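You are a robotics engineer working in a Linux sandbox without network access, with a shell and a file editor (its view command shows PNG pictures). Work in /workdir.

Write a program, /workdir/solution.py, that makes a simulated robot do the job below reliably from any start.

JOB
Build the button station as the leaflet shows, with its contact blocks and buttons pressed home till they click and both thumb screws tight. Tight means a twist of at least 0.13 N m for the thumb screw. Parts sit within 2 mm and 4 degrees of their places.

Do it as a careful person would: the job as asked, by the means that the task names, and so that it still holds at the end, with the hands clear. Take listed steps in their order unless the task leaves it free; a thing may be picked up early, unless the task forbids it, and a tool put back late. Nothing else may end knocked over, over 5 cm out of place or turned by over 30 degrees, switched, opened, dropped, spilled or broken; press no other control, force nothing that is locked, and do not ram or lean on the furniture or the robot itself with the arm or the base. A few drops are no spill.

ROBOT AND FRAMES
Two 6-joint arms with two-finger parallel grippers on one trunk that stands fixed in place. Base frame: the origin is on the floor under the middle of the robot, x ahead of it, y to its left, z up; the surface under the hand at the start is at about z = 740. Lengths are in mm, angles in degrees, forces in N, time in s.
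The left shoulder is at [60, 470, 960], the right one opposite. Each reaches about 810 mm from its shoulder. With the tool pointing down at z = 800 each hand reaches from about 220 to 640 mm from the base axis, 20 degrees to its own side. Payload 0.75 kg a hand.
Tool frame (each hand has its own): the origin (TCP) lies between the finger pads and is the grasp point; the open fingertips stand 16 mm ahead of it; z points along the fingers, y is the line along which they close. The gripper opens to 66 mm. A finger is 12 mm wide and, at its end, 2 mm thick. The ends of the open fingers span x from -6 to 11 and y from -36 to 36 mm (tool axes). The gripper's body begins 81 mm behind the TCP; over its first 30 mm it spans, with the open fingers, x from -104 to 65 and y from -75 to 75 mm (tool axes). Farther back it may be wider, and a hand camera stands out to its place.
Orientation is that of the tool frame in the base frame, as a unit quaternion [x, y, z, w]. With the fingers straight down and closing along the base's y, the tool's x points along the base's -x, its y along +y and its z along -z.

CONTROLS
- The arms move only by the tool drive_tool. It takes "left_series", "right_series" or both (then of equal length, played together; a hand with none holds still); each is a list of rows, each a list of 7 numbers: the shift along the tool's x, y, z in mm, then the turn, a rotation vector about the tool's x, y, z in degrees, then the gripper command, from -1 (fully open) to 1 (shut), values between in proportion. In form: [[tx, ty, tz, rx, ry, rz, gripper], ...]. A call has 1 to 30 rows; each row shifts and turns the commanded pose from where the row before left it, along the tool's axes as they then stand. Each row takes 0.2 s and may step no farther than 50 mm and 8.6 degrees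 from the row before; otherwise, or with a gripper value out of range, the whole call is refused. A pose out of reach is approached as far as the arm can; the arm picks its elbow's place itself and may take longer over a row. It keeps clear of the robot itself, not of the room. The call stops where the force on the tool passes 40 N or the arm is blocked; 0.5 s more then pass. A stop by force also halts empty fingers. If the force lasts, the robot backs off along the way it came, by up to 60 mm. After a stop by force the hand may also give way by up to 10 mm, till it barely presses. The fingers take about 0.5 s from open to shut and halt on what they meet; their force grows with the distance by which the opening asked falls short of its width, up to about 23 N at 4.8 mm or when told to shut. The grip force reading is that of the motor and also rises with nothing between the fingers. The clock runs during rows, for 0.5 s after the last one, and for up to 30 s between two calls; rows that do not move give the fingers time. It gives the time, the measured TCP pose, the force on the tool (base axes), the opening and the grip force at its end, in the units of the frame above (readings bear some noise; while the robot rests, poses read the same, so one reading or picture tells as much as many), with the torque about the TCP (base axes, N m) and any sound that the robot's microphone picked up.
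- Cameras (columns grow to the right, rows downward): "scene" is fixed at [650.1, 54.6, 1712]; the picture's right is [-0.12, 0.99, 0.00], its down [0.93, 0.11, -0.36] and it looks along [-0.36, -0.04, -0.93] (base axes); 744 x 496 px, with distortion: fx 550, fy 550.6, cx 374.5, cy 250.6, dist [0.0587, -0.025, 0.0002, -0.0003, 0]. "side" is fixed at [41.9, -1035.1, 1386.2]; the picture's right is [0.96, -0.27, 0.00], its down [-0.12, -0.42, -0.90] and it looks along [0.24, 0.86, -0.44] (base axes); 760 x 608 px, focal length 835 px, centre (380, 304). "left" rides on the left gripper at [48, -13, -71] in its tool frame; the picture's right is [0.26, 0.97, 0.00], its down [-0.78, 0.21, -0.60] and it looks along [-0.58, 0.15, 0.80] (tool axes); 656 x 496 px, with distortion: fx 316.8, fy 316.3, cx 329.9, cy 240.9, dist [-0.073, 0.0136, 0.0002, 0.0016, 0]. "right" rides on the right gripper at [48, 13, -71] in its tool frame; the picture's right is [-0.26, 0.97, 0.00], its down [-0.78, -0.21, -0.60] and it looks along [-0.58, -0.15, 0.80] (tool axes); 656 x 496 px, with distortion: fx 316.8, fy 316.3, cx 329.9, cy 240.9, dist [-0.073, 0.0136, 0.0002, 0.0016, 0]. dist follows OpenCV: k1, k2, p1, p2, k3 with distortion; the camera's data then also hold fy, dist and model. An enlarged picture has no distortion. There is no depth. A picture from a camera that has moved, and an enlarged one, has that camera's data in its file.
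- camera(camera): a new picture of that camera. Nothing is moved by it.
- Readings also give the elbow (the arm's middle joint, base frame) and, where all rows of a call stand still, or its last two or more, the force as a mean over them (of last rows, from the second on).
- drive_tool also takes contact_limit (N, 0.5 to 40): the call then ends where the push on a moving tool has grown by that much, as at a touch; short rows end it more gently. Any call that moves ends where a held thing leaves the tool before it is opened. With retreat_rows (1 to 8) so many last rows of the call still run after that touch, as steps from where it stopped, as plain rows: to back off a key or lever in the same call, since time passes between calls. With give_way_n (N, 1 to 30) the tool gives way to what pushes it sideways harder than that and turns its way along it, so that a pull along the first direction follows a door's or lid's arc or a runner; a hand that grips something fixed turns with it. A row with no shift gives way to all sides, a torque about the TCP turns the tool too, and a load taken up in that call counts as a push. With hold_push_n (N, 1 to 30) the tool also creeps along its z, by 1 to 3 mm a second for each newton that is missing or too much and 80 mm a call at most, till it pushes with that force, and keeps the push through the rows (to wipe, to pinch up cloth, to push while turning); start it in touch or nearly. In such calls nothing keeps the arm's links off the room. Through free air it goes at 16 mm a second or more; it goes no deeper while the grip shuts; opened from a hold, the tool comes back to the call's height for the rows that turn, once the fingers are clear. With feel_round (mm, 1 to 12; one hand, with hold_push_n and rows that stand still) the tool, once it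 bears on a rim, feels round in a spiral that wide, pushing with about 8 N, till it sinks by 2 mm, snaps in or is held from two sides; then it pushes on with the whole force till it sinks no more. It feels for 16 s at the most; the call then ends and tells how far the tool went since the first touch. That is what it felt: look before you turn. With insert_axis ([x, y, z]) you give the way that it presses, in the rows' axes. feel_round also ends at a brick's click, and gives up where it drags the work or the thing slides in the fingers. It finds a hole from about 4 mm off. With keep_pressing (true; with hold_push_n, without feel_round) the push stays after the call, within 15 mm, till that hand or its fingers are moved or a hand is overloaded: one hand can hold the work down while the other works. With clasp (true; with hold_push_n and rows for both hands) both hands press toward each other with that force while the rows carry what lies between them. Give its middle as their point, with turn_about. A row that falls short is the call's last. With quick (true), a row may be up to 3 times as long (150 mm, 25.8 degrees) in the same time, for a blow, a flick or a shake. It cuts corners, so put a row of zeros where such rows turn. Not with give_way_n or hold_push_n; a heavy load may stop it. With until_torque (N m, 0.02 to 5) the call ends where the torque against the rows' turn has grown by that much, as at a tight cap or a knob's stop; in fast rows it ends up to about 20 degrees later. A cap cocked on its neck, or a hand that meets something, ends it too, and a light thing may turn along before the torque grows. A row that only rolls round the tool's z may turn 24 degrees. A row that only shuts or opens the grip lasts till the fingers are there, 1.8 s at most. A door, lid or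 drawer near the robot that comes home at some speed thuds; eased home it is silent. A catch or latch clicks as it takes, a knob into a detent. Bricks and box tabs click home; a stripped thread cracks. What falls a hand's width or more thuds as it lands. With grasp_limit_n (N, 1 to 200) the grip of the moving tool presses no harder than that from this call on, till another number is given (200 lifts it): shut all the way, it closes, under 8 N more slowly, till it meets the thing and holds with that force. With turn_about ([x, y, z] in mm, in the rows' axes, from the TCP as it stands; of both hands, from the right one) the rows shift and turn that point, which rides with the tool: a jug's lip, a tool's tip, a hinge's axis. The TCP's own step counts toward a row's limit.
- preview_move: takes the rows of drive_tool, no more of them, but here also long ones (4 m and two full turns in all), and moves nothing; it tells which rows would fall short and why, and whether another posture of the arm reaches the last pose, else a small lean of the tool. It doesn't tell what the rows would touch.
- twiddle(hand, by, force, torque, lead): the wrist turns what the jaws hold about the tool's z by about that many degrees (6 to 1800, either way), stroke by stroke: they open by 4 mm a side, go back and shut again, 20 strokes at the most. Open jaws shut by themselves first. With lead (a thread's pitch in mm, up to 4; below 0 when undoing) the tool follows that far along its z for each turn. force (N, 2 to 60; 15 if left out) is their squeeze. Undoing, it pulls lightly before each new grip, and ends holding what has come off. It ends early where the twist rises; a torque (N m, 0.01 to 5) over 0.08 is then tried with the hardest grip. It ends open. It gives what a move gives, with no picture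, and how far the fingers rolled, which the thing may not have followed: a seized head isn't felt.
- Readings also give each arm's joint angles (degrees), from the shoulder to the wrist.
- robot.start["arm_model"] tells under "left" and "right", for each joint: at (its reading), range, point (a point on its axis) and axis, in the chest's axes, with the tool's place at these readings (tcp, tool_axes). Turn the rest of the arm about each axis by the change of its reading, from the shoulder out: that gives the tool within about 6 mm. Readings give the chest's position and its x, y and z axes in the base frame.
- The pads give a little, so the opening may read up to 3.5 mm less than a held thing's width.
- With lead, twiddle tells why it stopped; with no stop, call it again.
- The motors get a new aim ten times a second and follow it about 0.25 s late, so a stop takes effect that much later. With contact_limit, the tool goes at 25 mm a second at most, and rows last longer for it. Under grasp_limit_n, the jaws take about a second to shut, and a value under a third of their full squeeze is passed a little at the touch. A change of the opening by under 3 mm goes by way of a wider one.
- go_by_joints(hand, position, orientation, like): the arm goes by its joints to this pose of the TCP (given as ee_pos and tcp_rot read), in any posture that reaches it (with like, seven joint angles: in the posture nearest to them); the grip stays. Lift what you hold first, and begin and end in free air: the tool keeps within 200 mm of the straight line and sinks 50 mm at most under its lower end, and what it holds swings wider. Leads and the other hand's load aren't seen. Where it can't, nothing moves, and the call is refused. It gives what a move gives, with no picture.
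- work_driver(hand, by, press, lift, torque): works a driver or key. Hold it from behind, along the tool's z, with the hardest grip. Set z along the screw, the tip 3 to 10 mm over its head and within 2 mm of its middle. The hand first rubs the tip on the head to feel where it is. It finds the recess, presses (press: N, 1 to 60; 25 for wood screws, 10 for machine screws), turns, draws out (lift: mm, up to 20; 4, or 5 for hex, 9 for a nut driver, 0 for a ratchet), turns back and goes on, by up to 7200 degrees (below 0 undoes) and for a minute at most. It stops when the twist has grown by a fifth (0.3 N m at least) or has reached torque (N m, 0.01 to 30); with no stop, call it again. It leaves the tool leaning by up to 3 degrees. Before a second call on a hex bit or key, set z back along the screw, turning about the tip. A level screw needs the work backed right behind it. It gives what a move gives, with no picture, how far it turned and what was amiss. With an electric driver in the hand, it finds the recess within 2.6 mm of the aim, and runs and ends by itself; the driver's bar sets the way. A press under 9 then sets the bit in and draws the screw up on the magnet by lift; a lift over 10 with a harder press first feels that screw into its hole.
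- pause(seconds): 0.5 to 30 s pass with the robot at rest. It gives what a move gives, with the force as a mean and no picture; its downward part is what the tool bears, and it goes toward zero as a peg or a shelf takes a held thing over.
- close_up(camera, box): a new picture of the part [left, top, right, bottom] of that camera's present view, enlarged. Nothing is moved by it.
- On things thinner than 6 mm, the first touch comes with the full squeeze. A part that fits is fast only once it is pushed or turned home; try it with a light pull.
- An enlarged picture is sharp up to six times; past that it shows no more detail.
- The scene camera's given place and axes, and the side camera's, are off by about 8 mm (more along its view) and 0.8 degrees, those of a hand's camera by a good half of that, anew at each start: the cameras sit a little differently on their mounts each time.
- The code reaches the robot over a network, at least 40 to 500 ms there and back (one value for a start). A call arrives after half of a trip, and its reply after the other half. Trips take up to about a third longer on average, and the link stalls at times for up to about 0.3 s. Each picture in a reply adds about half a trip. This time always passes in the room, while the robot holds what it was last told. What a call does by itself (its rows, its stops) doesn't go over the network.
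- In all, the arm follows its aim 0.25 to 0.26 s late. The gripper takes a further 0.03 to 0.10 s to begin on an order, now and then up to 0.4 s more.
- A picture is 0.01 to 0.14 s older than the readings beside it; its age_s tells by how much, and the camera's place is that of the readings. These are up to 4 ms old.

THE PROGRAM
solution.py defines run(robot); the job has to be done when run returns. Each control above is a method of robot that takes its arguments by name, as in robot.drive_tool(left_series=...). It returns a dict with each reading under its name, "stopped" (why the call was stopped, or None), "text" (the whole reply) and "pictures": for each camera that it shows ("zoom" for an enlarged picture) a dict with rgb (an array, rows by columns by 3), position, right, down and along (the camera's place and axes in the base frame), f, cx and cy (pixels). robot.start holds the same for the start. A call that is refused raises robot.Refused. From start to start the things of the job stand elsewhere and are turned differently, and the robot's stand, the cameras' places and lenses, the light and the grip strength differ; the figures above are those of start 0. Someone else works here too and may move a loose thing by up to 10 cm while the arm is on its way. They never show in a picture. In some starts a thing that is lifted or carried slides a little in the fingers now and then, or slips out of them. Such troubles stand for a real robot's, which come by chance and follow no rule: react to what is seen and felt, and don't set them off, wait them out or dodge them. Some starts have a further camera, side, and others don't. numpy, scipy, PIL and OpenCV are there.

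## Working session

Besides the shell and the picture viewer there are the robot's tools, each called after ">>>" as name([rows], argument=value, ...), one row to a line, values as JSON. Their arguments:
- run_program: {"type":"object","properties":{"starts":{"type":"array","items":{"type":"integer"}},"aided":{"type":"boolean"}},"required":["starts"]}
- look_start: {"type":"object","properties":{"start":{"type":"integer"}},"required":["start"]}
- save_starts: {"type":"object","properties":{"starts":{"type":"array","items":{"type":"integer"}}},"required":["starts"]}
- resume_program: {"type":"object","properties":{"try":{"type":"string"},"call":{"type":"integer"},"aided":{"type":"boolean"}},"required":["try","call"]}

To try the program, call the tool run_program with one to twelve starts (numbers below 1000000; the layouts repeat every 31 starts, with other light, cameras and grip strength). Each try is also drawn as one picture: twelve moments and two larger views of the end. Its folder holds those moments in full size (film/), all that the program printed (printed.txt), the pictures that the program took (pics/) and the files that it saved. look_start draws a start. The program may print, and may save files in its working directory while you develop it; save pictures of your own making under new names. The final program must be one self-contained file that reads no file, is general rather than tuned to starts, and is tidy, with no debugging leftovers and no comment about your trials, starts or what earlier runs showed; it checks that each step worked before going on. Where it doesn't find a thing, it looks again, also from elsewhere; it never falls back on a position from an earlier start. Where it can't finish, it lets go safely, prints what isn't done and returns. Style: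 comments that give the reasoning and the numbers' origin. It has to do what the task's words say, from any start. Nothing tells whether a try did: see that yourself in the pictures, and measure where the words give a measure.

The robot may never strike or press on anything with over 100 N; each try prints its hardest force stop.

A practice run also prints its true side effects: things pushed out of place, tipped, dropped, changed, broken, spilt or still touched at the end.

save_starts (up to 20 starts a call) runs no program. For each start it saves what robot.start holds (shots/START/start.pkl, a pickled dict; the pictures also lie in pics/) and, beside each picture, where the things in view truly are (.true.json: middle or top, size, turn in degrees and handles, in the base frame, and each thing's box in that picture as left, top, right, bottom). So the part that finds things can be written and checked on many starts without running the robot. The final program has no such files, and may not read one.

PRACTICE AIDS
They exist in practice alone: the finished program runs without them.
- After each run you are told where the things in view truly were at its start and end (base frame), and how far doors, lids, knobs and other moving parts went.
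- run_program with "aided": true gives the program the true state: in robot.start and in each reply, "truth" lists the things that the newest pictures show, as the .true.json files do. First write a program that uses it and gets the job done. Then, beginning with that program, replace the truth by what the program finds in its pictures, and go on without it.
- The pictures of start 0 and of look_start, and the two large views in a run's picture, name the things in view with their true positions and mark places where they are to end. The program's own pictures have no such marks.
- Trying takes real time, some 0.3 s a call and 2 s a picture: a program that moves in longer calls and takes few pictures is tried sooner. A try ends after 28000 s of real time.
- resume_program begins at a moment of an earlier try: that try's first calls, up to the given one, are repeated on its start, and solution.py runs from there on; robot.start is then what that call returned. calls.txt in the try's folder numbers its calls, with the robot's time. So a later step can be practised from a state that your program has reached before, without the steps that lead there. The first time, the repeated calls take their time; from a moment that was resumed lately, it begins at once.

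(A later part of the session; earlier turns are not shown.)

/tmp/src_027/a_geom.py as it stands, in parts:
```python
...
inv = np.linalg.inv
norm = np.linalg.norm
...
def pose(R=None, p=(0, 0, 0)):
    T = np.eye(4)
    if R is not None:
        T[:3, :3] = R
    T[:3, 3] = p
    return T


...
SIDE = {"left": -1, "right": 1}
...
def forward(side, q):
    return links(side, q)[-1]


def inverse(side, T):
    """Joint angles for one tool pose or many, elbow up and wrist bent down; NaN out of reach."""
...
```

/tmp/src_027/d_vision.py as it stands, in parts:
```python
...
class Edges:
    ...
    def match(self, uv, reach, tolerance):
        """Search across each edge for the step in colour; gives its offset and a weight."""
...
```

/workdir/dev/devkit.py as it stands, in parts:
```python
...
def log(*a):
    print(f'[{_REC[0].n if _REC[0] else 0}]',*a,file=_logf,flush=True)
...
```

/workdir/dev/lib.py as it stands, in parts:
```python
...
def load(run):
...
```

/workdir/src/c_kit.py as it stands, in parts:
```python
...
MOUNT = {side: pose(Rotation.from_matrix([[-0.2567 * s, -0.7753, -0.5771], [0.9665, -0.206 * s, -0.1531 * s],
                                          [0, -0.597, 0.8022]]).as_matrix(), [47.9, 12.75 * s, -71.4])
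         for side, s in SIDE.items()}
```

```bash
cd /workdir; cat src/a_geom.py | sed -n 1,140p; cat src/g_plan.py
```

```text
from contextlib import suppress

import cv2
import numpy as np
from scipy.ndimage import maximum_filter1d
from scipy.optimize import linear_sum_assignment
from scipy.spatial import ConvexHull, KDTree
from scipy.spatial.transform import Rotation

# ----------------------------------------------------------------------------------------------
# Poses (4 x 4 matrices, mm) and the arms' kinematics (degrees)
# ----------------------------------------------------------------------------------------------

X, Y, Z = np.eye(3)
inv = np.linalg.inv
norm = np.linalg.norm


def unit(v):
    return v / (norm(v, axis=-1, keepdims=True) + 1e-12)


def pose(R=None, p=(0, 0, 0)):
    T = np.eye(4)
    if R is not None:
        T[:3, :3] = R
    T[:3, 3] = p
    return T


def rot(v):
    """Rotation matrix of a rotation vector in degrees."""
    return cv2.Rodrigues(np.radians(np.asarray(v, float)))[0]


def rotvec(R):
    return Rotation.from_matrix(R[:3, :3]).as_rotvec(degrees=True)


def turn(v):
    return pose(rot(v))


def shift(p):
    return pose(None, p)


def twist(v):
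    """Pose of six numbers: a shift, then a rotation vector."""
    return pose(rot(v[3:6]), v[:3])


def untwist(T):
    return np.r_[T[:3, 3], rotvec(T)]


def apply(T, points):
    return np.asarray(points, float) @ T[:3, :3].T + T[:3, 3]


def apply_all(poses, points):
    return points @ np.swapaxes(poses[:, :3, :3], 1, 2) + poses[:, None, :3, 3]


def angle(a, b):
    return float(np.degrees(np.arccos(np.clip(unit(a) @ unit(b), -1, 1))))


def heading(v):
    return float(np.degrees(np.arctan2(v[1], v[0])))


def align(a, b):
    """The least rotation that takes direction a to direction b."""
    axis = np.cross(a, b)
    if norm(axis) < 1e-9:
        axis = np.cross(a, X if abs(a[0]) < 0.9 else Y)
    return rot(unit(axis) * angle(a, b))


def frame(y, z, p):
    return pose(np.column_stack([np.cross(y, z), y, z]), p)


def nudge(T, v):
    """T shifted by v[:3] and turned about its own origin by v[3:], both in the outer axes."""
    return pose(rot(v[3:6]) @ T[:3, :3], T[:3, 3] + v[:3])


# Link lengths and joint ranges are those of robot.start["arm_model"], turned back to zero angles.
# The left arm counts its three roll joints the other way round.
SIDE = {"left": -1, "right": 1}
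ELBOW_OFFSET, UPPER_ARM, FOREARM, HAND_LENGTH = 59.55, 300.0, 300.0, 199.74
Q_LOW = np.array([-175, -104, 2, -175, -105, -175.0])
Q_HIGH = np.array([175, 70, 178, 175, 126, 175.0])


def shoulder(side):
    return np.array([60.0, -470.0 * SIDE[side], 960.0])


def links(side, q):
    """The frames after each of the six joints; the last one stands at the TCP."""
    s = SIDE[side]
    steps = ((Z * s, shoulder(side)), (Y, 0 * X), (Y, [ELBOW_OFFSET, 0, UPPER_ARM]),
             (Z * s, FOREARM * Z), (Y, 0 * X), (Z * s, HAND_LENGTH * Z))
    T, frames = np.eye(4), []
    for (axis, origin), value in zip(steps, q):
        T = T @ pose(rot(axis * value), origin)
        frames.append(T)
    return frames


def forward(side, q):
    return links(side, q)[-1]


def inverse(side, T):
    """Joint angles for one tool pose or many, elbow up and wrist bent down; NaN out of reach."""
    s = SIDE[side]
    x, y, z = np.moveaxis(T[..., :3, 3] - HAND_LENGTH * T[..., :3, 2] - shoulder(side), -1, 0)
    upper, bend = np.hypot(ELBOW_OFFSET, UPPER_ARM), np.arctan2(ELBOW_OFFSET, UPPER_ARM)
    c = (x * x + y * y + z * z - upper ** 2 - FOREARM ** 2) / (2 * upper * FOREARM)
    e = np.arccos(np.where(np.abs(c) <= 1, c, np.nan))
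    swing = np.arctan2(y, x)
    lift = (np.arctan2(np.hypot(x, y), z) - bend
            - np.arctan2(FOREARM * np.sin(e), upper + FOREARM * np.cos(e)))
    (cs, cp), (ss, sp) = np.cos([swing, lift + e + bend]), np.sin([swing, lift + e + bend])
    # The tool's axes as seen from the forearm give the wrist's three angles.
    u, v, w = (np.einsum("i...,...ij->j...", np.array(axis), T[..., :3, :3])
               for axis in ((cs * cp, ss * cp, -sp), (-ss, cs, 0 * cs), (cs * sp, ss * sp, cp)))
    return np.degrees(np.stack([s * swing, lift, e + bend, s * np.arctan2(v[2], u[2]),
                                np.arccos(np.clip(w[2], -1, 1)), s * np.arctan2(w[1], -w[0])], -1))


# ----------------------------------------------------------------------------------------------
# Planning: which hand takes a part how, and whether it must be set down and taken anew on the way
# ----------------------------------------------------------------------------------------------

def shell(x, y, z, spacing=16):
    """Points on the outside of a box given by its three ranges."""
    axes = [np.linspace(a, b, int(np.ceil((b - a) / spacing)) + 1) for a, b in (x, y, z)]
    points = np.stack(np.meshgrid(*axes), -1).reshape(-1, 3)
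    return points[((points == points.min(0)) | (points == points.max(0))).any(1)]


# The hand in its tool frame: the fingers' rail, the two camera mounts and the wrist.
BODY = np.vstack([shell((-37, 37), (-75, 75), (-111, -81)), shell((-104, -37), (-28, 28), (-125, -93)),
                  shell((37, 65), (-28, 28), (-111, -70)), shell((-45, 45), (-45, 45), (-245, -111), 23)])
CORNERS = BODY[ConvexHull(BODY).vertices]
# One finger: its wedge, from the tip (s = 0) to 51 mm behind it, and the block behind that.
WEDGE = np.array([[x, y, 16 - 51 * s] for s in (0, 0.1, 0.2, 0.32, 0.45, 0.6, 0.8, 1)
                  for x in np.linspace(-1.8 - 18.2 * s, 8.2 + 10.1 * s, 3 + int(4 * s))
                  for y in (5.1 * s, 1.8 + 22.7 * s)])
TIP, HEEL = WEDGE[WEDGE[:, 2] > 8], shell((-34, 34), (6, 33), (-80, -54), 14)
PLATFORM = [box(90, 640, 0, 833, "black", 90 * X)]
PADS = np.array([3.2, 0, 11])       # where the pads bear on a part
OPEN, FINGER_END = 66.0, 16.0
PLAY = 11.0         # by how much the jaws stand wider than a part when they pass over it


def both_fingers(points, gap):
    side = points + np.multiply.outer(gap / 2, Y)[..., None, :]
    return np.concatenate([side, side * [1, -1, 1]], -2)


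class Terrain:
    """The height of everything but one part, on a grid. As nothing overhangs, a hand that is
    clear somewhere can also get there straight from above."""

    CELL, CORNER = 2.0, np.array([0.0, -800.0])

    def __init__(self, world, but=None):
        self.bare = np.full((800, 480), TABLE_Z, np.float32)
        faces = [face for meshes, T in world.fixed() + world.loose(but) + [(PLATFORM, np.eye(4))]
                 for m in meshes for face in apply(T, m.points)[m.faces[m.normals @ T[2, :3] > 0.01]]]
        for face in sorted(faces, key=lambda f: f[:, 2].max()):
            corners = np.round((face[:, :2] - self.CORNER) / self.CELL * 16).astype(np.int32)
            cv2.fillConvexPoly(self.bare, corners, max(TABLE_Z, face[:, 2].max()), shift=4)
        # Past the table's ends there is other furniture, such as a chair with its back.
        self.bare[np.abs(self.CORNER[1] + self.CELL * np.arange(800) - world.table[1]) > TABLE_SIDE + 120] = 900
        self.fine, self.wide, self.coarse = (cv2.dilate(self.bare, self.disc(mm)) for mm in (2, 6, 10))
        self.on_table = world.on_table

    def disc(self, radius):
        return cv2.getStructuringElement(cv2.MORPH_ELLIPSE, (2 * int(radius / self.CELL) + 1,) * 2)

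    def at(self, heights, points):
        i = np.round((points[..., :2] - self.CORNER) / self.CELL).astype(np.int32)
        return heights[np.clip(i[..., 1], 0, 799), np.clip(i[..., 0], 0, 479)]

    def clearance(self, heights, poses, points):
        """For each pose: how high above the heights the lowest of these points is."""
        placed = apply_all(poses, points)
        return (placed[..., 2] - self.at(heights, placed)).min(1)

    def headroom(self, poses, gap, load=()):
        """The same for a hand under way, which allows for a part that is not where it is thought."""
        points = np.vstack([BODY, both_fingers(WEDGE, gap), both_fingers(HEEL, gap), *load])
        return self.clearance(np.maximum(self.coarse, BOARD_Z + 32), poses, points)

    def spots(self):
        """Level places, and the room (mm) round each; roomy ones that both hands reach come first."""
        step = cv2.morphologyEx(self.bare, cv2.MORPH_GRADIENT, np.ones((3, 3), np.uint8))
        x, y = np.meshgrid(*(c + self.CELL * np.arange(n) for c, n in zip(self.CORNER, self.bare.shape[::-1])))
        level = (step < 1) & (self.bare < BOARD_Z + 1) & self.on_table(np.dstack([x, y]), 12)
        room = np.minimum(cv2.distanceTransform(level.astype(np.uint8), cv2.DIST_L2, 5) * self.CELL, 50)
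        far = np.hypot(x - shoulder("left")[0], np.abs(y) + shoulder("left")[1])
        merit = np.where((room > 19) & (x < 620) & (np.abs(y) < 480), room - far / 8 + 200, 0)
        found = []
        while merit.max() > 0 and len(found) < 64:
            k = merit.argmax()
            found.append((np.array([x.flat[k], y.flat[k], self.bare.flat[k]]), room.flat[k]))
            merit[np.hypot(x - x.flat[k], y - y.flat[k]) < 42] = 0
        return found


def strain(q):
    """What a posture costs: more toward a stretched elbow, a straight wrist or a joint's end."""
    margin = np.minimum(q - Q_LOW, Q_HIGH - q).min(-1)
    cost = sum(np.maximum(easy - value, 0) / 5
               for value, easy in ((q[..., 2], 32), (q[..., 4], 26), (margin, 16)))
    return np.where((q[..., 2] > 19) & (q[..., 4] > 9) & (margin > 5), cost, np.inf)


TRANSFER_COST, MAKESHIFT_COST = 9.0, 6.0


def holds(width, point, past, cost, fitting=None, way=0 * Z, pitches=range(-180, 180, 5)):
    """Ways to hold a part, at each pitch about the jaws' line: the tool's pose in the part's frame,
    the width between the jaws, and what it costs for carrying and for putting the part in.

    point lies between the pads, and the fingertips reach `past` it. way turns the jaws' line from
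    the part's y. Without `fitting`, a hold only serves to get the part somewhere better.
    """
    return [(shift(point) @ turn(way) @ turn(Y * (180 + pitch)) @ shift([-PADS[0], 0, past - 16]),
             width, cost, fitting(pitch) if fitting else np.inf) for pitch in pitches]


def upright(pitch):
    """A part that is pressed in with a slanted hand would pivot between the pads."""
    return (pitch / 10) ** 2 if abs(pitch) <= 20 else np.inf


def slanted(pitch):
    """A screw goes in best with its shaft slanting toward the hand's camera, which sees the tip."""
    if not 30 <= abs(pitch) <= 65:
        return np.inf
    return abs(pitch + 48) / 8 if pitch < 0 else 2 + abs(pitch - 55) / 10


def anyhow(pitch):
    return (pitch / 15) ** 2


def makeshifts(*kinds):
    """Holds for a part in a tight corner: (width, height on the axis, way, depths, step of pitch)."""
    return [hold for width, z, way, depths, step in kinds for k, past in enumerate(depths)
            for hold in holds(width, z * Z, past, MAKESHIFT_COST + 3 * k, None, way, range(-180, 180, step))]


GRASPS = {
    # Across the width, the length or the height; or by opposite edges.
    BLOCK: (holds(17.8, 20 * Z, 7, 0, upright) + holds(17.8, 15 * Z, 4, 1, upright)
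            + holds(34, 15 * Z, 4, 1, upright, 90 * Z) + holds(30.6, 15.3 * Z, 4, 4, way=90 * X)
            + makeshifts((34, 15, 90 * Z, [-2], 5), (30.6, 15.3, 90 * X, [-2], 5),
                         *((38.4, 15, a * Z, [2], 5) for a in (62.4, -62.4)),
                         *((43.7, 13.8, rotvec(rot(a * Y) @ rot(90 * Z)), [3, -2], 5) for a in (39, -39)))),
    # Held by its bezel, a button goes home with the fingertips still above the cover.
    # Otherwise by the stem, or end to end.
    BUTTON: (holds(28.8, 18.5 * Z, 3, 0, upright)
             + makeshifts((21.6, 7, 0 * X, [3], 5), (29, 14.5, 90 * X, [1, -4], 360))),
    MUSHROOM: (holds(35.6, 27 * Z, 4, 0, upright)
               + makeshifts((21.4, 7, 0 * X, [3], 5), (37, 18.5, 90 * X, [3, -2], 360))),
    # By the head; otherwise by the shaft, or by the head's faces or opposite rims.
    SCREW: (holds(19.5, 52 * Z, 4, 0, slanted) + holds(19.5, 52 * Z, 1.5, 2, slanted)
            + makeshifts((4.4, 10, 0 * X, [3], 10), (4.4, 32, 0 * X, [3], 10), (15.8, 49.9, 90 * X, [-2.7], 360),
                         (11.8, 51.9, 90 * X, [-6], 360), (22.8, 51.9, 31 * X, [3, 0.5], 10))),
    COVER: [hold for spin in (90, 270) for y in (0, 14, -14, 28, -28)
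            for hold in holds(58, [0, y, 24], 6, (y / 12) ** 2, anyhow, spin * Z, range(-35, 36, 5))],
}
# How a part may be set down between two holds. One that lies upside down in a far corner is first
# brought nearer as it is.
STAGING = {BLOCK: [0 * X, 90 * X, 90 * Y, 180 * X], BUTTON: [0 * Y, 74 * Y, 90 * Y, 180 * Y],
           MUSHROOM: [0 * Y, 71 * Y, 90 * Y, 163 * Y], SCREW: [90 * Y, 180 * Y], COVER: [0 * Y]}


class Move:
    """One hand takes the part with the tool at `take`, holds it at `grasp` and puts it at `goal`."""

    def __init__(self, side, width, take, grasp, goal, final):
        self.side, self.width, self.take, self.grasp = side, width, take, grasp
        self.goal, self.final = goal, final


class Planner:
    """Finds the cheapest chain of moves that brings a part to its seat, and gives the first.

    holder: the arm that has the part already, if any.
    """

    def __init__(self, world, part, holder=None):
        self.world, self.part, self.kind, self.holder = world, part, part.kind, holder
        self.terrain = Terrain(world, part)
        rows = GRASPS[self.kind]
        if holder:
            # A hold will do for putting the part in if it is much like one that is known to.
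            known = np.array([row[0] for row in rows]) @ shift(PADS)
            unlike = np.abs(self.kind.spins[:, None] @ known - holder.hold @ shift(PADS))
            unlike = (norm(unlike[..., :3, :], axis=-2) @ [12, 12, 12, 1]).min(0)
            fitting = min(row[3] + off for row, off in zip(rows, unlike) if off < 11 or row[3] == np.inf)
            rows = rows + [(holder.hold, holder.gap + 1, 0, fitting)]
        self.grasps, self.widths, self.costs, self.fitting = map(np.array, zip(*rows))

    def cost(self, side, tools, widths, spare=0):
        """What each of these tool poses costs; infinite where the arm or the room forbids it.

        spare: by how many degrees more the elbow is to stay bent, for corrections.
        """
        offsets, terrain = self.world.x[World.JOINTS[side]], self.terrain
        cost = strain(inverse(side, tools) - offsets - spare * np.eye(6)[2])
        cost += 1.5 * (np.degrees(np.arccos(np.clip(-tools[:, 2, 2], -1, 1))) / 45) ** 2
        possible = np.flatnonzero(np.isfinite(cost))
        for k in np.array_split(possible, len(possible) // 2000 + 1):
            cost[k] += np.where((inverse(side, shift(45 * Z) @ tools[k])[:, 4] > 3)
                                & (terrain.clearance(terrain.coarse, tools[k], CORNERS) > 4), 0, np.inf)
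            k = k[np.isfinite(cost[k])]
            gaps = np.minimum(widths + PLAY, OPEN)
            jaws = np.concatenate([both_fingers(TIP, widths[k]), both_fingers(WEDGE, gaps[k])], 1)
            tight, roomy = (terrain.clearance(h, tools[k], jaws) for h in (terrain.fine, terrain.wide))
            # As a last resort a fingertip may graze something, for the arm is soft.
            cost[k] += np.where(tight > -2, 2.5 * (roomy < 0) + 6 * np.maximum(0.9 - tight, 0), np.inf)
            k = k[np.isfinite(cost[k])]
            room = np.minimum(terrain.clearance(terrain.coarse, tools[k], BODY),
                              terrain.clearance(terrain.wide, tools[k], both_fingers(HEEL, gaps[k])))
            cost[k] += np.where(room > 4, np.maximum(20 - room, 0) / 5, np.inf)
        return cost

    def table(self, poses, slant, spare=0):
        """The least cost for each pose of the part, hand and grasp, and the spin that has it.

        Only tools that point downward come into question, with jaws that slant less than given.
        """
        spun = poses[:, None] @ self.kind.spins
        up = np.einsum("psi,gij->jpsg", spun[:, :, 2, :3], self.grasps[:, :3, 1:3])
        p, s, g = np.nonzero((up[1] < -0.7 + 0.55 * slant) & (np.abs(up[0]) < slant))
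        costs = np.full((len(poses), 2, len(self.grasps), len(self.kind.spins)), np.inf, np.float32)
        for hand, side in enumerate(SIDE):
            costs[p, hand, g, s] = (self.cost(side, spun[p, s] @ self.grasps[g], self.widths[g], spare)
                                    + 8 * np.abs(up[0, p, s, g]))
        return costs.min(3), costs.argmin(3)

    def stages(self, spots):
        """Poses in which the part could lie there clear of everything, and what each costs."""
        kind, terrain = self.kind, self.terrain
        turns = [rot(Z * yaw) @ rot(rest) for rest in STAGING[kind]
                 for yaw in range(0, 1 if kind.round and rest[1] in (0, 180) else 360, 20)]
        low, high = kind.points.min(0), kind.points.max(0)
        poses = np.array([kind.resting(R, spot[:2] + (R @ (kind.centre - (low + high) / 2))[:2], spot[2])
                          for spot, _ in spots for R in turns])
        under = apply_all(poses, shell(*zip(low, high), 8))
        level = np.ptp(np.c_[terrain.at(terrain.fine, under), terrain.at(terrain.bare, under)], axis=1) < 1
        level &= terrain.on_table(under, 15).all(1)
        # A round part on its side may roll a little.
        rolls = kind.round & (np.abs(poses[:, 2, 2]) < 0.7)
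        costs = np.repeat([(50 - room) / 15 for _, room in spots], len(turns)) * (1 + rolls)
        return poses[level], costs[level]

    def takes(self, skews, failed):
        """What it costs to take the part with each hand and grasp, and where the tool then is.

        At the edge of its reach a hand may have to take a part askew; the jaws then turn it.
        """
        kind, centre = self.kind, self.part.pose @ shift(self.kind.centre)
        between = (0, 7.5) if kind.round else (0,)
        poses = np.array([nudge(centre, np.r_[0, 0, 0, v]) @ turn(a * Z) @ shift(-kind.centre)
                          for v in skews for a in between])
        costs, spin = self.table(poses, 0.55)
        costs += np.repeat([v.any() * (TRANSFER_COST + norm(v) / 3) for v in skews], len(between))[:, None, None]
        tools = poses[:, None, None] @ kind.spins[spin] @ self.grasps
        for move in failed:
            hand = list(SIDE).index(move.side)
            costs[:, hand] += 5 * (np.abs(tools[:, hand] - move.take)[..., :3, :3].max((2, 3)) < 0.3)
        return costs.min(0), np.take_along_axis(tools, costs.argmin(0)[None, ..., None, None], 0)[0]

    def start(self, failed=()):
        if self.holder:
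            costs = np.full((2, len(self.grasps)), np.inf)
            costs[list(SIDE).index(self.holder.side), -1] = 0
            return costs, np.tile(self.holder.tool, (*costs.shape, 1, 1))
        costs, tools = self.takes([0 * Z], failed)
        if (costs + self.costs).min() > TRANSFER_COST + 3 and self.kind is not COVER:
            rolls = [0 * X] + [12 * v for v in (X, -X, Y, -Y)] * (self.kind is BLOCK)
            costs, tools = self.takes([yaw * Z + roll for yaw in range(-24, 25, 8) for roll in rolls], failed)
        return costs, tools

    def next_move(self, seat, failed=(), away_from=None):
        """failed: moves that went wrong; the like of them cost more. Gives None if there is no way.

        With away_from, the part is only to be set down somewhere, clear of those points.
        """
        first, tools = self.start(failed)
        # Makeshift holds are only for the first move, and the best few of them are enough.
        dear = (first + self.costs).min(0)
        keep = (self.costs < MAKESHIFT_COST) | (np.argsort(np.argsort(dear)) < 24) & np.isfinite(dear)
        self.grasps, self.widths, self.costs, self.fitting = (
            v[keep] for v in (self.grasps, self.widths, self.costs, self.fitting))
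        first, tools = first[:, keep], tools[:, keep]
        again = np.where(self.costs < MAKESHIFT_COST, 0, np.inf)
        if self.holder:
            again[-1] = np.inf
        poses, extra = seat[None], np.zeros(1)
        table, spin = self.table(poses, 0.55, 12)
        table += self.fitting
        if not np.isfinite(first).any():
            return None
        spots, moves = None, 1
        while True:
            # value[i]: the cost of getting from pose i to the seat, which is pose 0.
            value = np.r_[0, np.full(len(poses) - 1, np.inf)]
            for _ in range(4):
                onward = (table + value[:, None, None]).min(0) + self.costs + again
                value[1:] = TRANSFER_COST + extra[1:] + (table[1:] + onward).min((1, 2))
            if away_from is not None:
                outline = apply_all(poses, shell(*zip(self.kind.points.min(0), self.kind.points.max(0))))
                near = KDTree(np.array(away_from)[:, :2]).query(outline[..., :2])[0].min(1)
                value = np.where((near > 18) & (value > 0), value + np.maximum(40 - near, 0) / 4, np.inf)
            total = first + table + value[:, None, None] + self.costs
            # More places to set it down are tried as long as the best way is a dear one.
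            if total.min() < TRANSFER_COST * moves or spots == []:
                break
            spots = self.terrain.spots() if spots is None else spots
            (stages, dear), spots, moves = self.stages(spots[:8]), spots[8:], moves + 1
            more = (stages, dear, *self.table(stages, 0.2))
            poses, extra, table, spin = (np.concatenate(v) for v in zip((poses, extra, table, spin), more))
        if not np.isfinite(total.min()):
            return None
        k, hand, g = np.unravel_index(total.argmin(), total.shape)
        move = Move(list(SIDE)[hand], self.widths[g], tools[hand, g], self.grasps[g],
                    poses[k] @ self.kind.spins[spin[k, hand, g]], k == 0)
        move.total = total.min()
        return move
```

```bash
cd /workdir; cat dev/off.py dev/tr.py dev/rep.sh dev/pc.py; cat dev/devkit.py; cat dev/full.py dev/mk.sh dev/recorder.py
```

```text
exec(open('/workdir/dev/lib.py').read())
class Fake:
    n=0
    start={f'{s}_{k}':v for s in SIDE for k,v in (('joint angles',[0.]*7),('finger_gap',66),('torque',[0,0,0]))}
    def camera(self,camera): return {'pictures':{camera:self.data}}
os.chdir('/tmp'); exec(open('/workdir/dev/devkit.py').read()); os.chdir('/workdir')
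def log(*a): print(*a)
def filedata(f):
    d=json.load(open(f[:-4]+'.json')); d['rgb']=cv2.imread(f)[:,:,::-1]; return d
def at_call(run,n):
    """The job as it was just before picture call n, with a robot that gives that picture."""
    L=load(run); c=[c for c in L if c['n']==n][0]; f=Fake(); f.data=picdata(c); job=Job(f)
    restore(job,f'/workdir/runs/{run}/snap/{n}.pkl'); return job,job.arms.get(c['pics'][0])
def crop(fit,scale=3,half=110):
    im=draw(fit,0,scale); c=(np.median(fit.detail[1],0)*scale).astype(int); h=half*scale
    im=cv2.copyMakeBorder(im,h,h,h,h,0); return im[c[1]:c[1]+2*h,c[0]:c[0]+2*h]
# usage: tr.py run name-part [from to]: the truth of a thing over a run (changes only)
import sys,json
L=[json.loads(l) for l in open(f'/workdir/runs/{sys.argv[1]}/calls.jsonl')]
a,b=(map(int,sys.argv[3:5]) if len(sys.argv)>3 else (0,9999)); last=None
for c in L[a:b+1]:
    v=[(t['centre'],t['yaw'],t.get('tilt')) for t in c['r'].get('truth',[]) if sys.argv[2] in t['name']]
    if v and v!=last: print(c['n'],v); last=v
#!/bin/bash
for r in /workdir/runs/$1_start*; do echo "== $(basename $r) $(tail -1 $r/log.txt | cut -c1-30) $(stat -c %y $r/log.txt | cut -c12-16) $(tail -1 $r/printed.txt | cut -c1-60)"
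grep -e TROUBLE -e SURVEY -e 'entered [a-z]* [a-z]* *[a-z]*  e' $r/log.txt | grep -v 'entered cover' | tail -n +2 | sed 's/SURVEY.*/SURVEY/; s/TROUBLE the //; s/ e \[.*\]//; s/ thumb//; s/ contact//' | cut -c1-70 | head -${2:-14} | tr '\n' ';'; echo; done
# usage: pc.py run cols scale calls...   (pictures by the recorder's call numbers)
import sys,json,glob,os,subprocess
run=sys.argv[1]; L=[json.loads(l) for l in open(f'/workdir/runs/{run}/calls.jsonl')]
files=sorted((f for f in glob.glob(f'/workdir/runs/{run}/pics/*.png') if not os.path.basename(f).startswith('000')),key=lambda f:int(os.path.basename(f).split('_')[0]))
cs=[c['n'] for c in L[1:] if c['pics']]; m=dict(zip(cs,files[max(0,len(files)-len(cs)):]))
subprocess.run(['python','/workdir/dev/mont.py','/workdir/view/a.png',sys.argv[2],sys.argv[3]]+[m[int(n)] for n in sys.argv[4:]])

import pickle as _pickle, time as _t
np.set_printoptions(precision=2, suppress=True, linewidth=200)
_logf=open('log.txt','w')
_REC=[None]
def log(*a):
    print(f'[{_REC[0].n if _REC[0] else 0}]',*a,file=_logf,flush=True)
def dump(job,name):
    w=job.world
    _pickle.dump(dict(x=w.x,P=w.P,gains=w.gains,gaps=w.gaps,leaflet=w.leaflet,edge=w.table,parts=[(p.pose,p.seat) for p in w.parts],flags=[(p.checked,p.done) for p in w.parts],n=job.robot.n,
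        arms={s:dict(q=a.q,gap=a.gap,opening=a.opening,lean=a.lean,aim=a.aim,hold=a.hold,held_gap=a.held_gap,parked=a.parked,part=w.parts.index(a.part) if a.part else None) for s,a in job.arms.items()}),open(name,'wb'))
def restore(job,name):
    d=_pickle.load(open(name,'rb')); w=job.world
    w.x,w.P,w.gains,w.gaps,w.leaflet,w.table=d['x'],d['P'],d['gains'],d['gaps'],d['leaflet'],d['edge']
    if np.ndim(w.table)==0: w.table=w.x[:2].copy()
    for p,(a,b) in zip(w.parts,d['parts']): p.pose,p.seat=a,b
    for p,(a,b) in zip(w.parts,d.get('flags',[])): p.checked,p.done=a,b
    for s,v in d['arms'].items():
        a=job.arms[s]; a.__dict__.update(v); w.postures[s]=a.q; a.part=None if v['part'] is None else w.parts[v['part']]
_learn=World.learn
def _learn2(self,picture,search=False,fingers=False,held=None):
    t=_t.process_time(); before=picture.pose; ok=_learn(self,picture,search,fingers,held); f=self.last_fit
    log('learn',picture.camera,'fingers'*fingers,ok,f'sup {f.support:.2f} n {f.count} chi {f.x@f.x:.1f} moved',untwist(inv(before)@picture.pose).round(1),'board',self.x[:6].round(1),f'{_t.process_time()-t:.1f}s')
    return ok
World.learn=_learn2
def tiltof(T): return angle(T[:3,2],Z)
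def tail(r):
    keys=('clock','left_','right_','left joints','right joints','chest')
    return ' / '.join(l for l in r['text'].split('\n') if not l.startswith(keys))
def state(arm,r):
    s=arm.side
    return f"tool {arm.tool[:3,3].round(1)} F {r.get(s+'_force')} gap {r[s+'_finger_gap']} gf {r[s+'_grip_force']} t {r['clock']} stop {r['stopped']} :: {tail(r)}"
Job.log_aim=lambda self,off,r: log('aim',off.round(1),r.round(1),f'sup {self.last.support:.2f}')
Job.log_take=lambda self,off: log('take off',off.round(1))
def _log_enter(self,arm,seat):
    log('entered',arm.part.name,self.world.heard,'e',(arm.q-inverse(arm.side,arm.aim)).round(1) if arm.aim is not None else None,'z',round((inv(self.world.station()@seat)@arm.tool@inv(arm.hold))[2,3],1))
Job.log_found=lambda self,part,found: log('found',part.name,[(f.colour,round(f.score),round(f.support,2),round(tiltof(f.pose))) for f in found[:3]],(found[0].centre-part.centre).round(1) if found else None)
Job.log_measure=lambda self,part,seat,f: log('measure',part.name,untwist(inv(self.world.station()@seat)@f.pose).round(1),f'sup {f.support:.2f}','z',round((inv(self.world.station())@f.pose)[2,3],1))
Job.log_stand=lambda self,T: log('stand',T[:3,3].round(1),round(tiltof(T),1),f'sup {self.last.support:.2f}')
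Job.log_twist=lambda self,*a: log('twist',*np.round(a,2))
Job.log_move=lambda self,part,m: log('MOVE',part.name,'checked'*part.checked,'held'*(part.pose is None),*([m.side,'final' if m.final else 'stage',round(m.total,1),'w',round(m.width,1),'tilt',round(angle(m.take[:3,2],-Z)),round(angle((m.goal@m.grasp)[:3,2],-Z)),'at',m.take[:3,3].round(),'' if m.final else (m.goal[:2,3].round().tolist(),round(tiltof(m.goal)))] if m else [None]),f'cpu {_t.process_time():.0f}')
import traceback as _tb
Job.log_trouble=lambda self,t: log('TROUBLE',t,'' if isinstance(t,Trouble) else _tb.format_exc())
_survey=Job.survey
def _survey2(self,scene=None):
    _survey(self,scene); log('SURVEY',[(p.name.replace(' contact','').replace(' thumb',''),None if p.pose is None else (p.centre.round().astype(int).tolist(),round(tiltof(p.pose)))) for p in self.world.parts if p.seat is None])
    if scene is not None: dump(self,'world.pkl')
Job.survey=_survey2
Job.log_enter=_log_enter
import os as _os
_JOB=[None]; _init=Job.__init__
def _init2(self,robot): _init(self,robot); _JOB[0]=self
Job.__init__=_init2
_shoot=World.shoot
def _shoot2(self,camera,box=None):
    if _REC[0] and _JOB[0]: _os.makedirs('snap',exist_ok=True); dump(_JOB[0],f'snap/{_REC[0].n+1}.pkl')
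    return _shoot(self,camera,box)
World.shoot=_shoot2

_run=run
def run(robot):
    _REC[0]=Recorder(robot); _run(_REC[0]); log('END cpu',round(_t.process_time()))
#!/bin/bash
# usage: mk.sh extra-files...   (concatenates src and the given development files into solution.py)
cd /workdir; cat src/[a-z]_*.py "$@" > solution.py; python -m py_compile solution.py && wc -l solution.py

import json as _json, time as _time
class Recorder:
    """Development only: logs every call."""
    def __init__(self, robot):
        self._r=robot; self.start=robot.start; self.Refused=robot.Refused; self.n=0; self.tag=''
        self._f=open('calls.jsonl','w'); self._log('start',{},robot.start)
    def _log(self,name,k,r):
        d={a:b for a,b in r.items() if a not in('pictures','arm_model')}
        if 'truth' in d and name!='start' and not r.get('pictures'): d.pop('truth')
        self._f.write(_json.dumps(dict(n=self.n,call=name,tag=self.tag,args=k,r=d,pics=list(r.get('pictures',{}))),default=lambda o:np.asarray(o).tolist())+'\n'); self._f.flush()
    def __getattr__(self,name):
        def call(**k):
            self.n+=1
            if self.n>1300: raise SystemError('development cap')
            try: r=getattr(self._r,name)(**k)
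            except self.Refused as e:
                self._log(name,k,{'refused':str(e)}); raise
            self._log(name,k,r); return r
        return call
```

```bash
cd /workdir; export OMP_NUM_THREADS=1; awk -F'[][]' '$2>=725 && $2<=790' runs/030_start156/log.txt | cut -c1-200; python - <<'E'
import json
L=[json.loads(l) for l in open('runs/030_start156/calls.jsonl')]
for c in L[740:756]:
    r=c['r']; print(c['n'],c['call'],len(c['args'].get('right_series',[])),r.get('right_joint angles'),r.get('right_ee_pos'),r.get('clock'),r.get('stopped'), [l for l in r.get('text','').split('\n') if 'reach' in l or 'short' in l])
E
```

```text
[725] learn right  0.6811919670244266 sup 0.68 n 444 chi 0.3 moved [-0.  -0.  -0.1  0.  -0.  -0. ] board [503.9  15.4  -0.3  -0.2   0.2  -0.1] 0.2s
[725] aim [0.4 0.8 4.3] [ 0.3  0.  -0.   0.   0.1  0.1 -0.1] sup 0.50
[726] entered blue button  e [ 2.  -2.8  0.2  1.4 -0.9 -0.1] z 12.4
[727] learn right  0.6964991129062422 sup 0.70 n 439 chi 5.5 moved [-0.6  0.5 -0.  -0.  -0.  -0. ] board [503.9  15.4  -0.3  -0.2   0.2  -0.1] 0.2s
[727] TROUBLE the blue button has missed its place 
[731] MOVE blue button  held right final 5.5 w 28.0 tilt 6 4 at [426.   5. 869.]  cpu 265
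[733] learn right  0.7168657325808369 sup 0.72 n 409 chi 1.6 moved [-0.2 -0.3  0.3  0.   0.   0. ] board [503.9  15.4  -0.3  -0.1   0.2  -0.1] 0.2s
[733] aim [ 1.7  1.7 -6.9] [ 7.3  0.   0.7  0.  -0.1 -1.   0. ] sup 0.55
[735] learn right  0.6992133138604733 sup 0.70 n 419 chi 0.9 moved [ 0.2 -0.1 -0.   0.   0.   0. ] board [503.9  15.4  -0.3  -0.1   0.2  -0.1] 0.2s
[735] aim [ 0.5  1.4 -4.7] [ 2.7  0.   0.   0.   0.1 -0.7  0. ] sup 0.55
[737] learn right  0.6930387584330057 sup 0.69 n 440 chi 0.5 moved [-0.2 -0.   0.2 -0.   0.   0. ] board [503.9  15.4  -0.3  -0.1   0.2  -0.1] 0.2s
[737] aim [-0.9 -3.4 -3.3] [ 2.8  0.   0.   0.  -0.3  0.6  0.1] sup 0.49
[739] learn right  0.6930806229278113 sup 0.69 n 435 chi 1.0 moved [ 0.  -0.2  0.2  0.   0.   0. ] board [503.8  15.4  -0.3  -0.1   0.2  -0.1] 0.3s
[739] aim [0.8 0.8 0.4] [ 1.1  0.  -0.   0.  -0.  -0.3 -0. ] sup 0.52
[740] entered blue button snap e [ 0.7 -0.7 -1.2  0.6 -0.   0.1] z -1.0
[745] learn right  0.6157697440518239 sup 0.62 n 506 chi 11.8 moved [-0.2  0.4 -0.3 -0.2 -0.1 -0. ] board [505.1  17.2  -0.1  -0.8   0.   -0. ] 0.4s
[745] measure blue button [ 0.8 -0.7  0.4 -0.9 -2.4 -0.8] sup 0.80 z 38.4
[746] TROUBLE the right arm cannot reach where it has to go 
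[752] learn right  0.0 sup 0.04 n 521 chi 2.3 moved [ 0. -0.  0. -0. -0.  0.] board [505.1  17.2  -0.1  -0.8   0.   -0. ] 0.3s
[752] learn right  0.0 sup 0.59 n 501 chi 405.2 moved [ 0. -0.  0. -0. -0.  0.] board [505.1  17.2  -0.1  -0.8   0.   -0. ] 0.9s
[752] measure blue button [ 0.2 -1.8  0.1 -0.1  0.  -0.7] sup 0.03 z 38.1
[752] TROUBLE the blue button is not where it was put 
[758] learn scene  0.7232432129741325 sup 0.72 n 552 chi 8.2 moved [ 0.2 -0.5  0.  -0.  -0.  -0. ] board [505.3  16.3  -0.4  -0.6   0.1   0. ] 0.5s
[766] SURVEY [('blue button', ([445, -3, 818], 0))]
[766] MOVE blue button   right final 1.2 w 28.8 tilt 10 10 at [443.  -8. 831.]  cpu 280
[768] learn right  0.7310946792470051 sup 0.73 n 552 chi 17.6 moved [ 0.4 -0.9 -0.6  0.1  0.   0. ] board [505.3  16.2  -0.4  -0.9  -0.   -0.1] 0.3s
[768] found blue button [('blue', 92, 0.37, 0), ('blue', 88, 0.36, 0)] [ 0.8  0.5 -0. ]
[768] MOVE blue button checked  right final 1.2 w 28.8 tilt 10 10 at [444.  -8. 831.]  cpu 281
[772] take off [-1.2 -1.8 -0.7 -0.2 -0.4 -0.2]
[773] take off [-1.9 -0.1  4.2 -0.8 -0.2 -0.1]
[774] TROUBLE the jaws did not close on the blue button as they should 
[778] MOVE blue button   right final 1.2 w 28.8 tilt 10 10 at [446.  -2. 832.]  cpu 282
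[780] learn right  0.5628541850312204 sup 0.56 n 604 chi 7.2 moved [ 0.3 -0.   0.5 -0.  -0.  -0.2] board [505.3  16.2  -0.4  -0.9  -0.1  -0.1] 0.4s
[780] found blue button [] None
[782] learn right  0.0 sup 0.02 n 606 chi 1.3 moved [ 0.  0.  0. -0. -0.  0.] board [505.3  16.2  -0.4  -0.9  -0.1  -0.1] 0.4s
[782] learn right  0.0 sup 0.57 n 603 chi 490.3 moved [ 0.  0.  0. -0. -0.  0.] board [505.3  16.2  -0.4  -0.9  -0.1  -0.1] 1.4s
[782] found blue button [('blue', 232, 0.64, 0)] [ 4.5  5.4 -0.1]
[782] MOVE blue button checked  right final 1.4 w 28.8 tilt 10 10 at [445.   0. 831.]  cpu 289
[786] take off [-1.4  0.3  3.7 -1.  -1.2 -0.2]
[787] take off [ 3.4 -0.5 -3.2 -0.9 -0.6  0.3]
[788] TROUBLE the jaws did not close on the blue button as they should 
740 drive_tool 18 [48.8, 58.2, 0.0, 40.8, 5.5, 75.3, 153.1] [443.1, -4.6, 822.7] 1274.5 None []
741 drive_tool 2 [48.8, 58.0, 0.0, 41.1, 5.5, 75.3, 153.1] [442.5, -4.9, 823.5] 1275.5 None []
742 drive_tool 1 [48.8, 58.0, 0.0, 40.6, 5.5, 75.6, 153.1] [443.3, -3.9, 825.9] 1276.5 None []
743 drive_tool 4 [48.8, 56.5, 0.0, 36.6, 5.4, 81.5, 153.3] [442.1, -5.4, 861.7] 1278.2 None []
744 drive_tool 22 [49.0, 61.3, 0.0, 23.8, 4.6, 90.2, 0.1] [445.5, -1.0, 879.0] 1283.5 None []
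745 camera 0 None None None None []
746 drive_tool 1 [49.0, 62.2, 0.0, 22.6, 4.6, 91.2, 0.0] [445.0, -2.0, 876.0] 1285.5 None []
747 drive_tool 1 [49.0, 61.8, 0.0, 22.2, 4.5, 91.6, 0.0] [445.5, -1.6, 881.7] 1286.3 None []
748 drive_tool 1 [49.0, 62.4, 0.0, 21.1, 4.5, 92.2, 0.0] [445.9, -1.4, 881.7] 1287.4 None []
749 drive_tool 4 [49.1, 62.8, 0.0, 20.6, 4.5, 92.5, 0.0] [445.6, -1.9, 879.8] 1288.8 None []
750 go_by_joints 0 [49.0, 63.1, 0.0, 20.1, 4.5, 92.8, 0.0] [445.7, -1.8, 880.1] 1289.7 None []
751 drive_tool 2 [49.1, 60.5, 0.0, 28.5, 4.7, 86.9, -0.1] [443.2, -2.4, 862.0] 1290.8 None []
752 camera 0 None None None None []
753 drive_tool 1 [49.1, 59.8, 0.0, 28.3, 4.7, 87.0, -0.2] [444.2, -0.9, 870.8] 1293.1 None []
754 drive_tool 1 [49.1, 60.0, 0.0, 28.2, 4.7, 87.1, -0.2] [444.0, -1.0, 869.6] 1293.9 None []
755 drive_tool 4 [49.1, 60.9, 0.0, 24.8, 4.6, 89.6, -0.3] [444.6, -0.7, 878.1] 1295.5 None []
```

```bash
cd /workdir; export OMP_NUM_THREADS=1; cat dev/lib.py | head -40; python - <<'E'
import json,glob,re,os
exec(open('/workdir/dev/lib.py').read())
rows=[]
for run in sorted(glob.glob('runs/030_*'))+sorted(glob.glob('runs/027_*')):
    name=os.path.basename(run)
    try: L=[json.loads(l) for l in open(run+'/calls.jsonl')]
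    except: continue
    chi={}
    for l in open(run+'/log.txt'):
        m=re.match(r'\[(\d+)\] learn (left|right)  (\S+) sup (\S+) n (\d+) chi (\S+)',l)
        if m: chi.setdefault(int(m[1]),(m[3],float(m[4]),float(m[6])))
    files=sorted((f for f in glob.glob(f'{run}/pics/*.png') if not os.path.basename(f).startswith('000')),key=lambda f:int(os.path.basename(f).split('_')[0]))
    cs=[c['n'] for c in L[1:] if c['pics']]; mp=dict(zip(cs,files[max(0,len(files)-len(cs)):]))
    last={}
    for c in L:
        r=c['r']
        for s in SIDE:
            if f'{s}_joint angles' in r: last[s]=np.delete(r[f'{s}_joint angles'],2)
        if c['call']=='camera' and c['args']['camera'] in SIDE and c['n'] in chi and c['n'] in mp:
            s=c['args']['camera']; f=mp[c['n']][:-4]+'.json'
            if not os.path.exists(f): continue
            d=json.load(open(f))
            T=pose(np.column_stack([d['right'],d['down'],d['along']]),d['position'])
            q=inverse(s,T@inv(MOUNT[s]))
            rows.append((np.abs(q-last[s]).max(),name,c['n'],q[2],chi[c['n']],(q-last[s]).round(1), norm(forward(s,q)[:3,3]-forward(s,last[s])[:3,3])))
print(len(rows)); a=np.array([r[0] for r in rows]); print(np.nanpercentile(a,[50,90,99,99.5]))
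for r in sorted(rows,key=lambda r:-r[-1])[:30]: print(round(r[0],2),r[1][-3:],r[2],round(r[3]),r[4][1:],r[5],round(r[6],1))
print('failures');
for r in rows:
    if r[4][0] in('0.0','False') and r[4][1]<0.3 : print(round(r[0],2),r[1][-3:],r[2],round(r[3]),r[4][1:],round(r[6],1),end='; ')
E
```

```text
import glob, pickle, time, sys, os, json
for _f in sorted(glob.glob('/workdir/src/[a-z]_*.py')):
    exec(compile(open(_f).read(), _f, 'exec'))
np.set_printoptions(precision=2, suppress=True, linewidth=170)
def draw(fit, k=0, scale=1):
    edges, uv, miss, w = fit.detail
    o = sum(len(e.owner) for e in edges[:k]); e = edges[k]; n = len(e.owner)
    im = (np.clip(e.picture.rgb, 0, 1) * 255).astype(np.uint8)[:, :, ::-1].copy()
    im = cv2.resize(im, None, fx=scale, fy=scale, interpolation=cv2.INTER_CUBIC)
    for p, m, ww, a in zip(uv[o:o+n], miss[o:o+n], w[o:o+n], e.across):
        c = (0, 255, 0) if ww > .4 else (0, 255, 255) if ww > .1 else (0, 0, 255)
        P = ((p + .5) * scale - .5) * 16
        cv2.circle(im, tuple(int(v) for v in P), 14, c, -1, cv2.LINE_AA, 4)
    return im
def grid(ims, cols, name='/workdir/view/a.png', sc=1):
    h = max(i.shape[0] for i in ims); w = max(i.shape[1] for i in ims)
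    S = np.zeros(((len(ims) + cols - 1) // cols * h, cols * w, 3), np.uint8)
    for k, im in enumerate(ims):
        S[k // cols * h:k // cols * h + im.shape[0], k % cols * w:k % cols * w + im.shape[1]] = im
    if sc != 1: S = cv2.resize(S, None, fx=sc, fy=sc, interpolation=cv2.INTER_AREA if sc < 1 else cv2.INTER_CUBIC)
    cv2.imwrite(name, S)
def bgr(rgb): return (np.clip(rgb, 0, 1) * 255).astype(np.uint8)[:, :, ::-1].copy()
def load(run):
    L=[json.loads(l) for l in open(f'/workdir/runs/{run}/calls.jsonl')]
    last=L[0]['r']
    for c in L:
        if 'clock' in c['r']: last=c['r']
        c['read']=last; c['run']=run
    files=sorted((f for f in glob.glob(f'/workdir/runs/{run}/pics/*.json') if not os.path.basename(f).startswith('000') and 'true' not in f),key=lambda f:int(os.path.basename(f).split('_')[0]))
    cs=[c for c in L[1:] if c['pics']]
    for c,f in zip(cs,files[max(0,len(files)-len(cs)):]): c['file']=f[:-5]
    return L
def picdata(c,cam=None):
    cam=cam or c['pics'][0]
    b=c.get('file') or f"/workdir/runs/{c['run']}/pics/000_{cam}"
    d=json.load(open(b+'.json')); d['rgb']=cv2.imread(b+'.png')[:,:,::-1]
    return d
def jq(r,side): return np.array(r[side+'_joint angles'])[[0,1,3,4,5,6]]
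def rp(r,side): return pose(Rotation.from_quat(r[side+'_tcp_rot']).as_matrix(),r[side+'_ee_pos'])
def sources(meshes, local):
2301
[0.18 0.41 1.24 1.42]
1.64 143 299 92 (0.43, 13.7) [-0.1  0.6 -0.1 -0.4 -0.5  1.6] 4.7
1.46 156 1086 26 (0.15, 49.2) [-0.1  1.1 -1.5 -0.1  1.2  0. ] 4.2
2.03 156 1178 26 (0.03, 5.8) [ 0.   1.4 -2.  -0.1  1.7 -0. ] 4.1
1.31 156 822 25 (0.1, 49.1) [ 0.   1.  -1.3 -0.2  1.1 -0. ] 4.0
0.69 134 620 39 (0.6, 2.4) [-0.1 -0.   0.1 -0.1  0.7 -0.2] 3.2
0.6 156 1117 23 (0.02, 0.4) [-0.   0.6 -0.6 -0.1  0.6  0. ] 3.2
1.4 156 782 24 (0.02, 1.3) [ 0.1  1.  -1.4 -0.1  1.  -0. ] 3.1
1.41 168 424 37 (0.57, 0.9) [ 0.1 -0.5  1.4  0.1 -0.8 -0. ] 2.8
0.52 156 752 28 (0.04, 2.3) [ 0.1  0.  -0.5 -0.1  0.1 -0. ] 2.8
1.52 168 408 38 (0.58, 3.0) [ 0.1 -0.6  1.5  0.1 -1.   0. ] 2.7
0.31 168 399 79 (0.5, 1.6) [-0.   0.3 -0.  -0.1 -0.1  0.3] 2.6
0.45 151 539 52 (0.68, 8.3) [ 0.2 -0.   0.5 -0.1 -0.3  0. ] 2.6
0.28 168 387 79 (0.45, 3.4) [ 0.   0.3 -0.  -0.1 -0.2  0.2] 2.6
0.47 151 537 52 (0.69, 24.2) [ 0.1 -0.   0.5 -0.1 -0.4 -0. ] 2.5
0.26 142 78 52 (0.67, 15.7) [-0.2  0.1 -0.2 -0.1 -0.3 -0.1] 2.5
1.49 168 434 38 (0.55, 0.7) [ 0.  -0.6  1.5  0.  -0.9 -0. ] 2.5
0.48 151 291 79 (0.69, 13.6) [-0.   0.   0.4 -0.1 -0.5 -0.1] 2.5
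0.59 168 603 80 (0.53, 6.3) [ 0.1 -0.2  0.6  0.  -0.4  0.1] 2.5
1.48 168 412 38 (0.58, 0.6) [ 0.1 -0.6  1.5  0.  -1.   0. ] 2.4
1.1 168 18 30 (0.63, 21.6) [ 0.2  0.6 -1.1 -0.   0.4  0.4] 2.4
1.46 168 471 38 (0.56, 0.9) [ 0.1 -0.6  1.5  0.  -0.9  0.1] 2.4
0.83 168 367 48 (0.65, 22.0) [ 0.1 -0.3  0.8  0.  -0.5 -0. ] 2.4
0.24 140 163 84 (0.63, 3.1) [-0.1  0.1  0.2 -0.1 -0.1  0. ] 2.4
1.54 168 473 38 (0.61, 0.5) [ 0.1 -0.7  1.5  0.1 -0.9 -0. ] 2.4
1.6 168 469 38 (0.61, 0.9) [ 0.1 -0.7  1.6  0.  -0.9  0.1] 2.4
0.28 168 391 79 (0.5, 1.1) [ 0.   0.3 -0.1 -0.1 -0.2  0.1] 2.3
0.27 168 393 79 (0.49, 1.2) [ 0.   0.3 -0.1 -0.1 -0.1  0.2] 2.3
0.49 143 7 102 (0.64, 2.5) [ 0.  -0.1  0.5 -0.2 -0.3  0.2] 2.3
1.52 168 467 38 (0.56, 0.7) [ 0.1 -0.7  1.5  0.1 -0.9  0. ] 2.3
0.42 151 535 52 (0.7, 15.7) [ 0.1 -0.   0.4  0.1 -0.4 -0.1] 2.3
failures
0.52 156 752 28 (0.04, 2.3) 2.8; 1.4 156 782 24 (0.02, 1.3) 3.1; 1.31 156 822 25 (0.1, 49.1) 4.0; 1.07 156 981 28 (0.25, 65.0) 2.1; 1.46 156 1086 26 (0.15, 49.2) 4.2; 0.6 156 1117 23 (0.02, 0.4) 3.2; 2.03 156 1178 26 (0.03, 5.8) 4.1; 0.3 166 539 113 (0.0, 0.0) 0.5; 0.22 126 102 105 (0.29, 48.0) 0.6; 0.4 138 211 129 (0.29, 2.6) 2.0; 0.25 140 31 135 (0.0, 0.0) 0.8; 0.14 145 92 94 (0.0, 0.0) 0.7; 0.27 145 94 119 (0.0, 0.0) 1.2; 0.1 145 110 82 (0.0, 0.0) 0.3; 0.28 145 112 113 (0.0, 0.0) 0.7; 0.15 145 128 92 (0.0, 0.0) 0.6; 0.3 145 130 118 (0.0, 0.0) 0.7; 0.14 145 146 83 (0.0, 0.0) 0.6; 0.17 145 148 113 (0.0, 0.0) 0.4; 0.08 145 164 93 (0.0, 0.0) 0.7; 0.24 145 166 118 (0.0, 0.0) 0.7; 0.11 145 182 92 (0.0, 0.0) 0.8; 0.35 145 184 118 (0.0, 0.0) 1.1; 0.23 145 200 83 (0.0, 0.0) 0.9; 0.21 145 202 112 (0.0, 0.0) 0.8; 0.06 145 218 93 (0.0, 0.0) 0.4; 0.22 145 220 118 (0.0, 0.0) 0.7; 0.06 145 236 91 (0.0, 0.0) 0.2; 0.16 145 238 118 (0.0, 0.0) 0.8; 0.08 145 254 92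 (0.0, 0.0) 0.2; 0.3 145 256 118 (0.0, 0.0) 1.1; 0.08 145 272 92 (0.0, 0.0) 0.4; 0.21 145 274 117 (0.0, 0.0) 0.9; 0.14 145 290 92 (0.0, 0.0) 0.6; 0.29 145 292 117 (0.0, 0.0) 1.2; 0.17 145 308 83 (0.0, 0.0) 0.8; 0.26 145 310 112 (0.0, 0.0) 0.8; 0.09 145 326 93 (0.0, 0.0) 0.5; 0.23 145 328 119 (0.0, 0.0) 0.8; 0.19 145 344 92 (0.0, 0.0) 0.9; 0.21 145 346 118 (0.0, 0.0) 0.8; 0.24 145 365 129 (0.0, 0.0) 1.5; 
```

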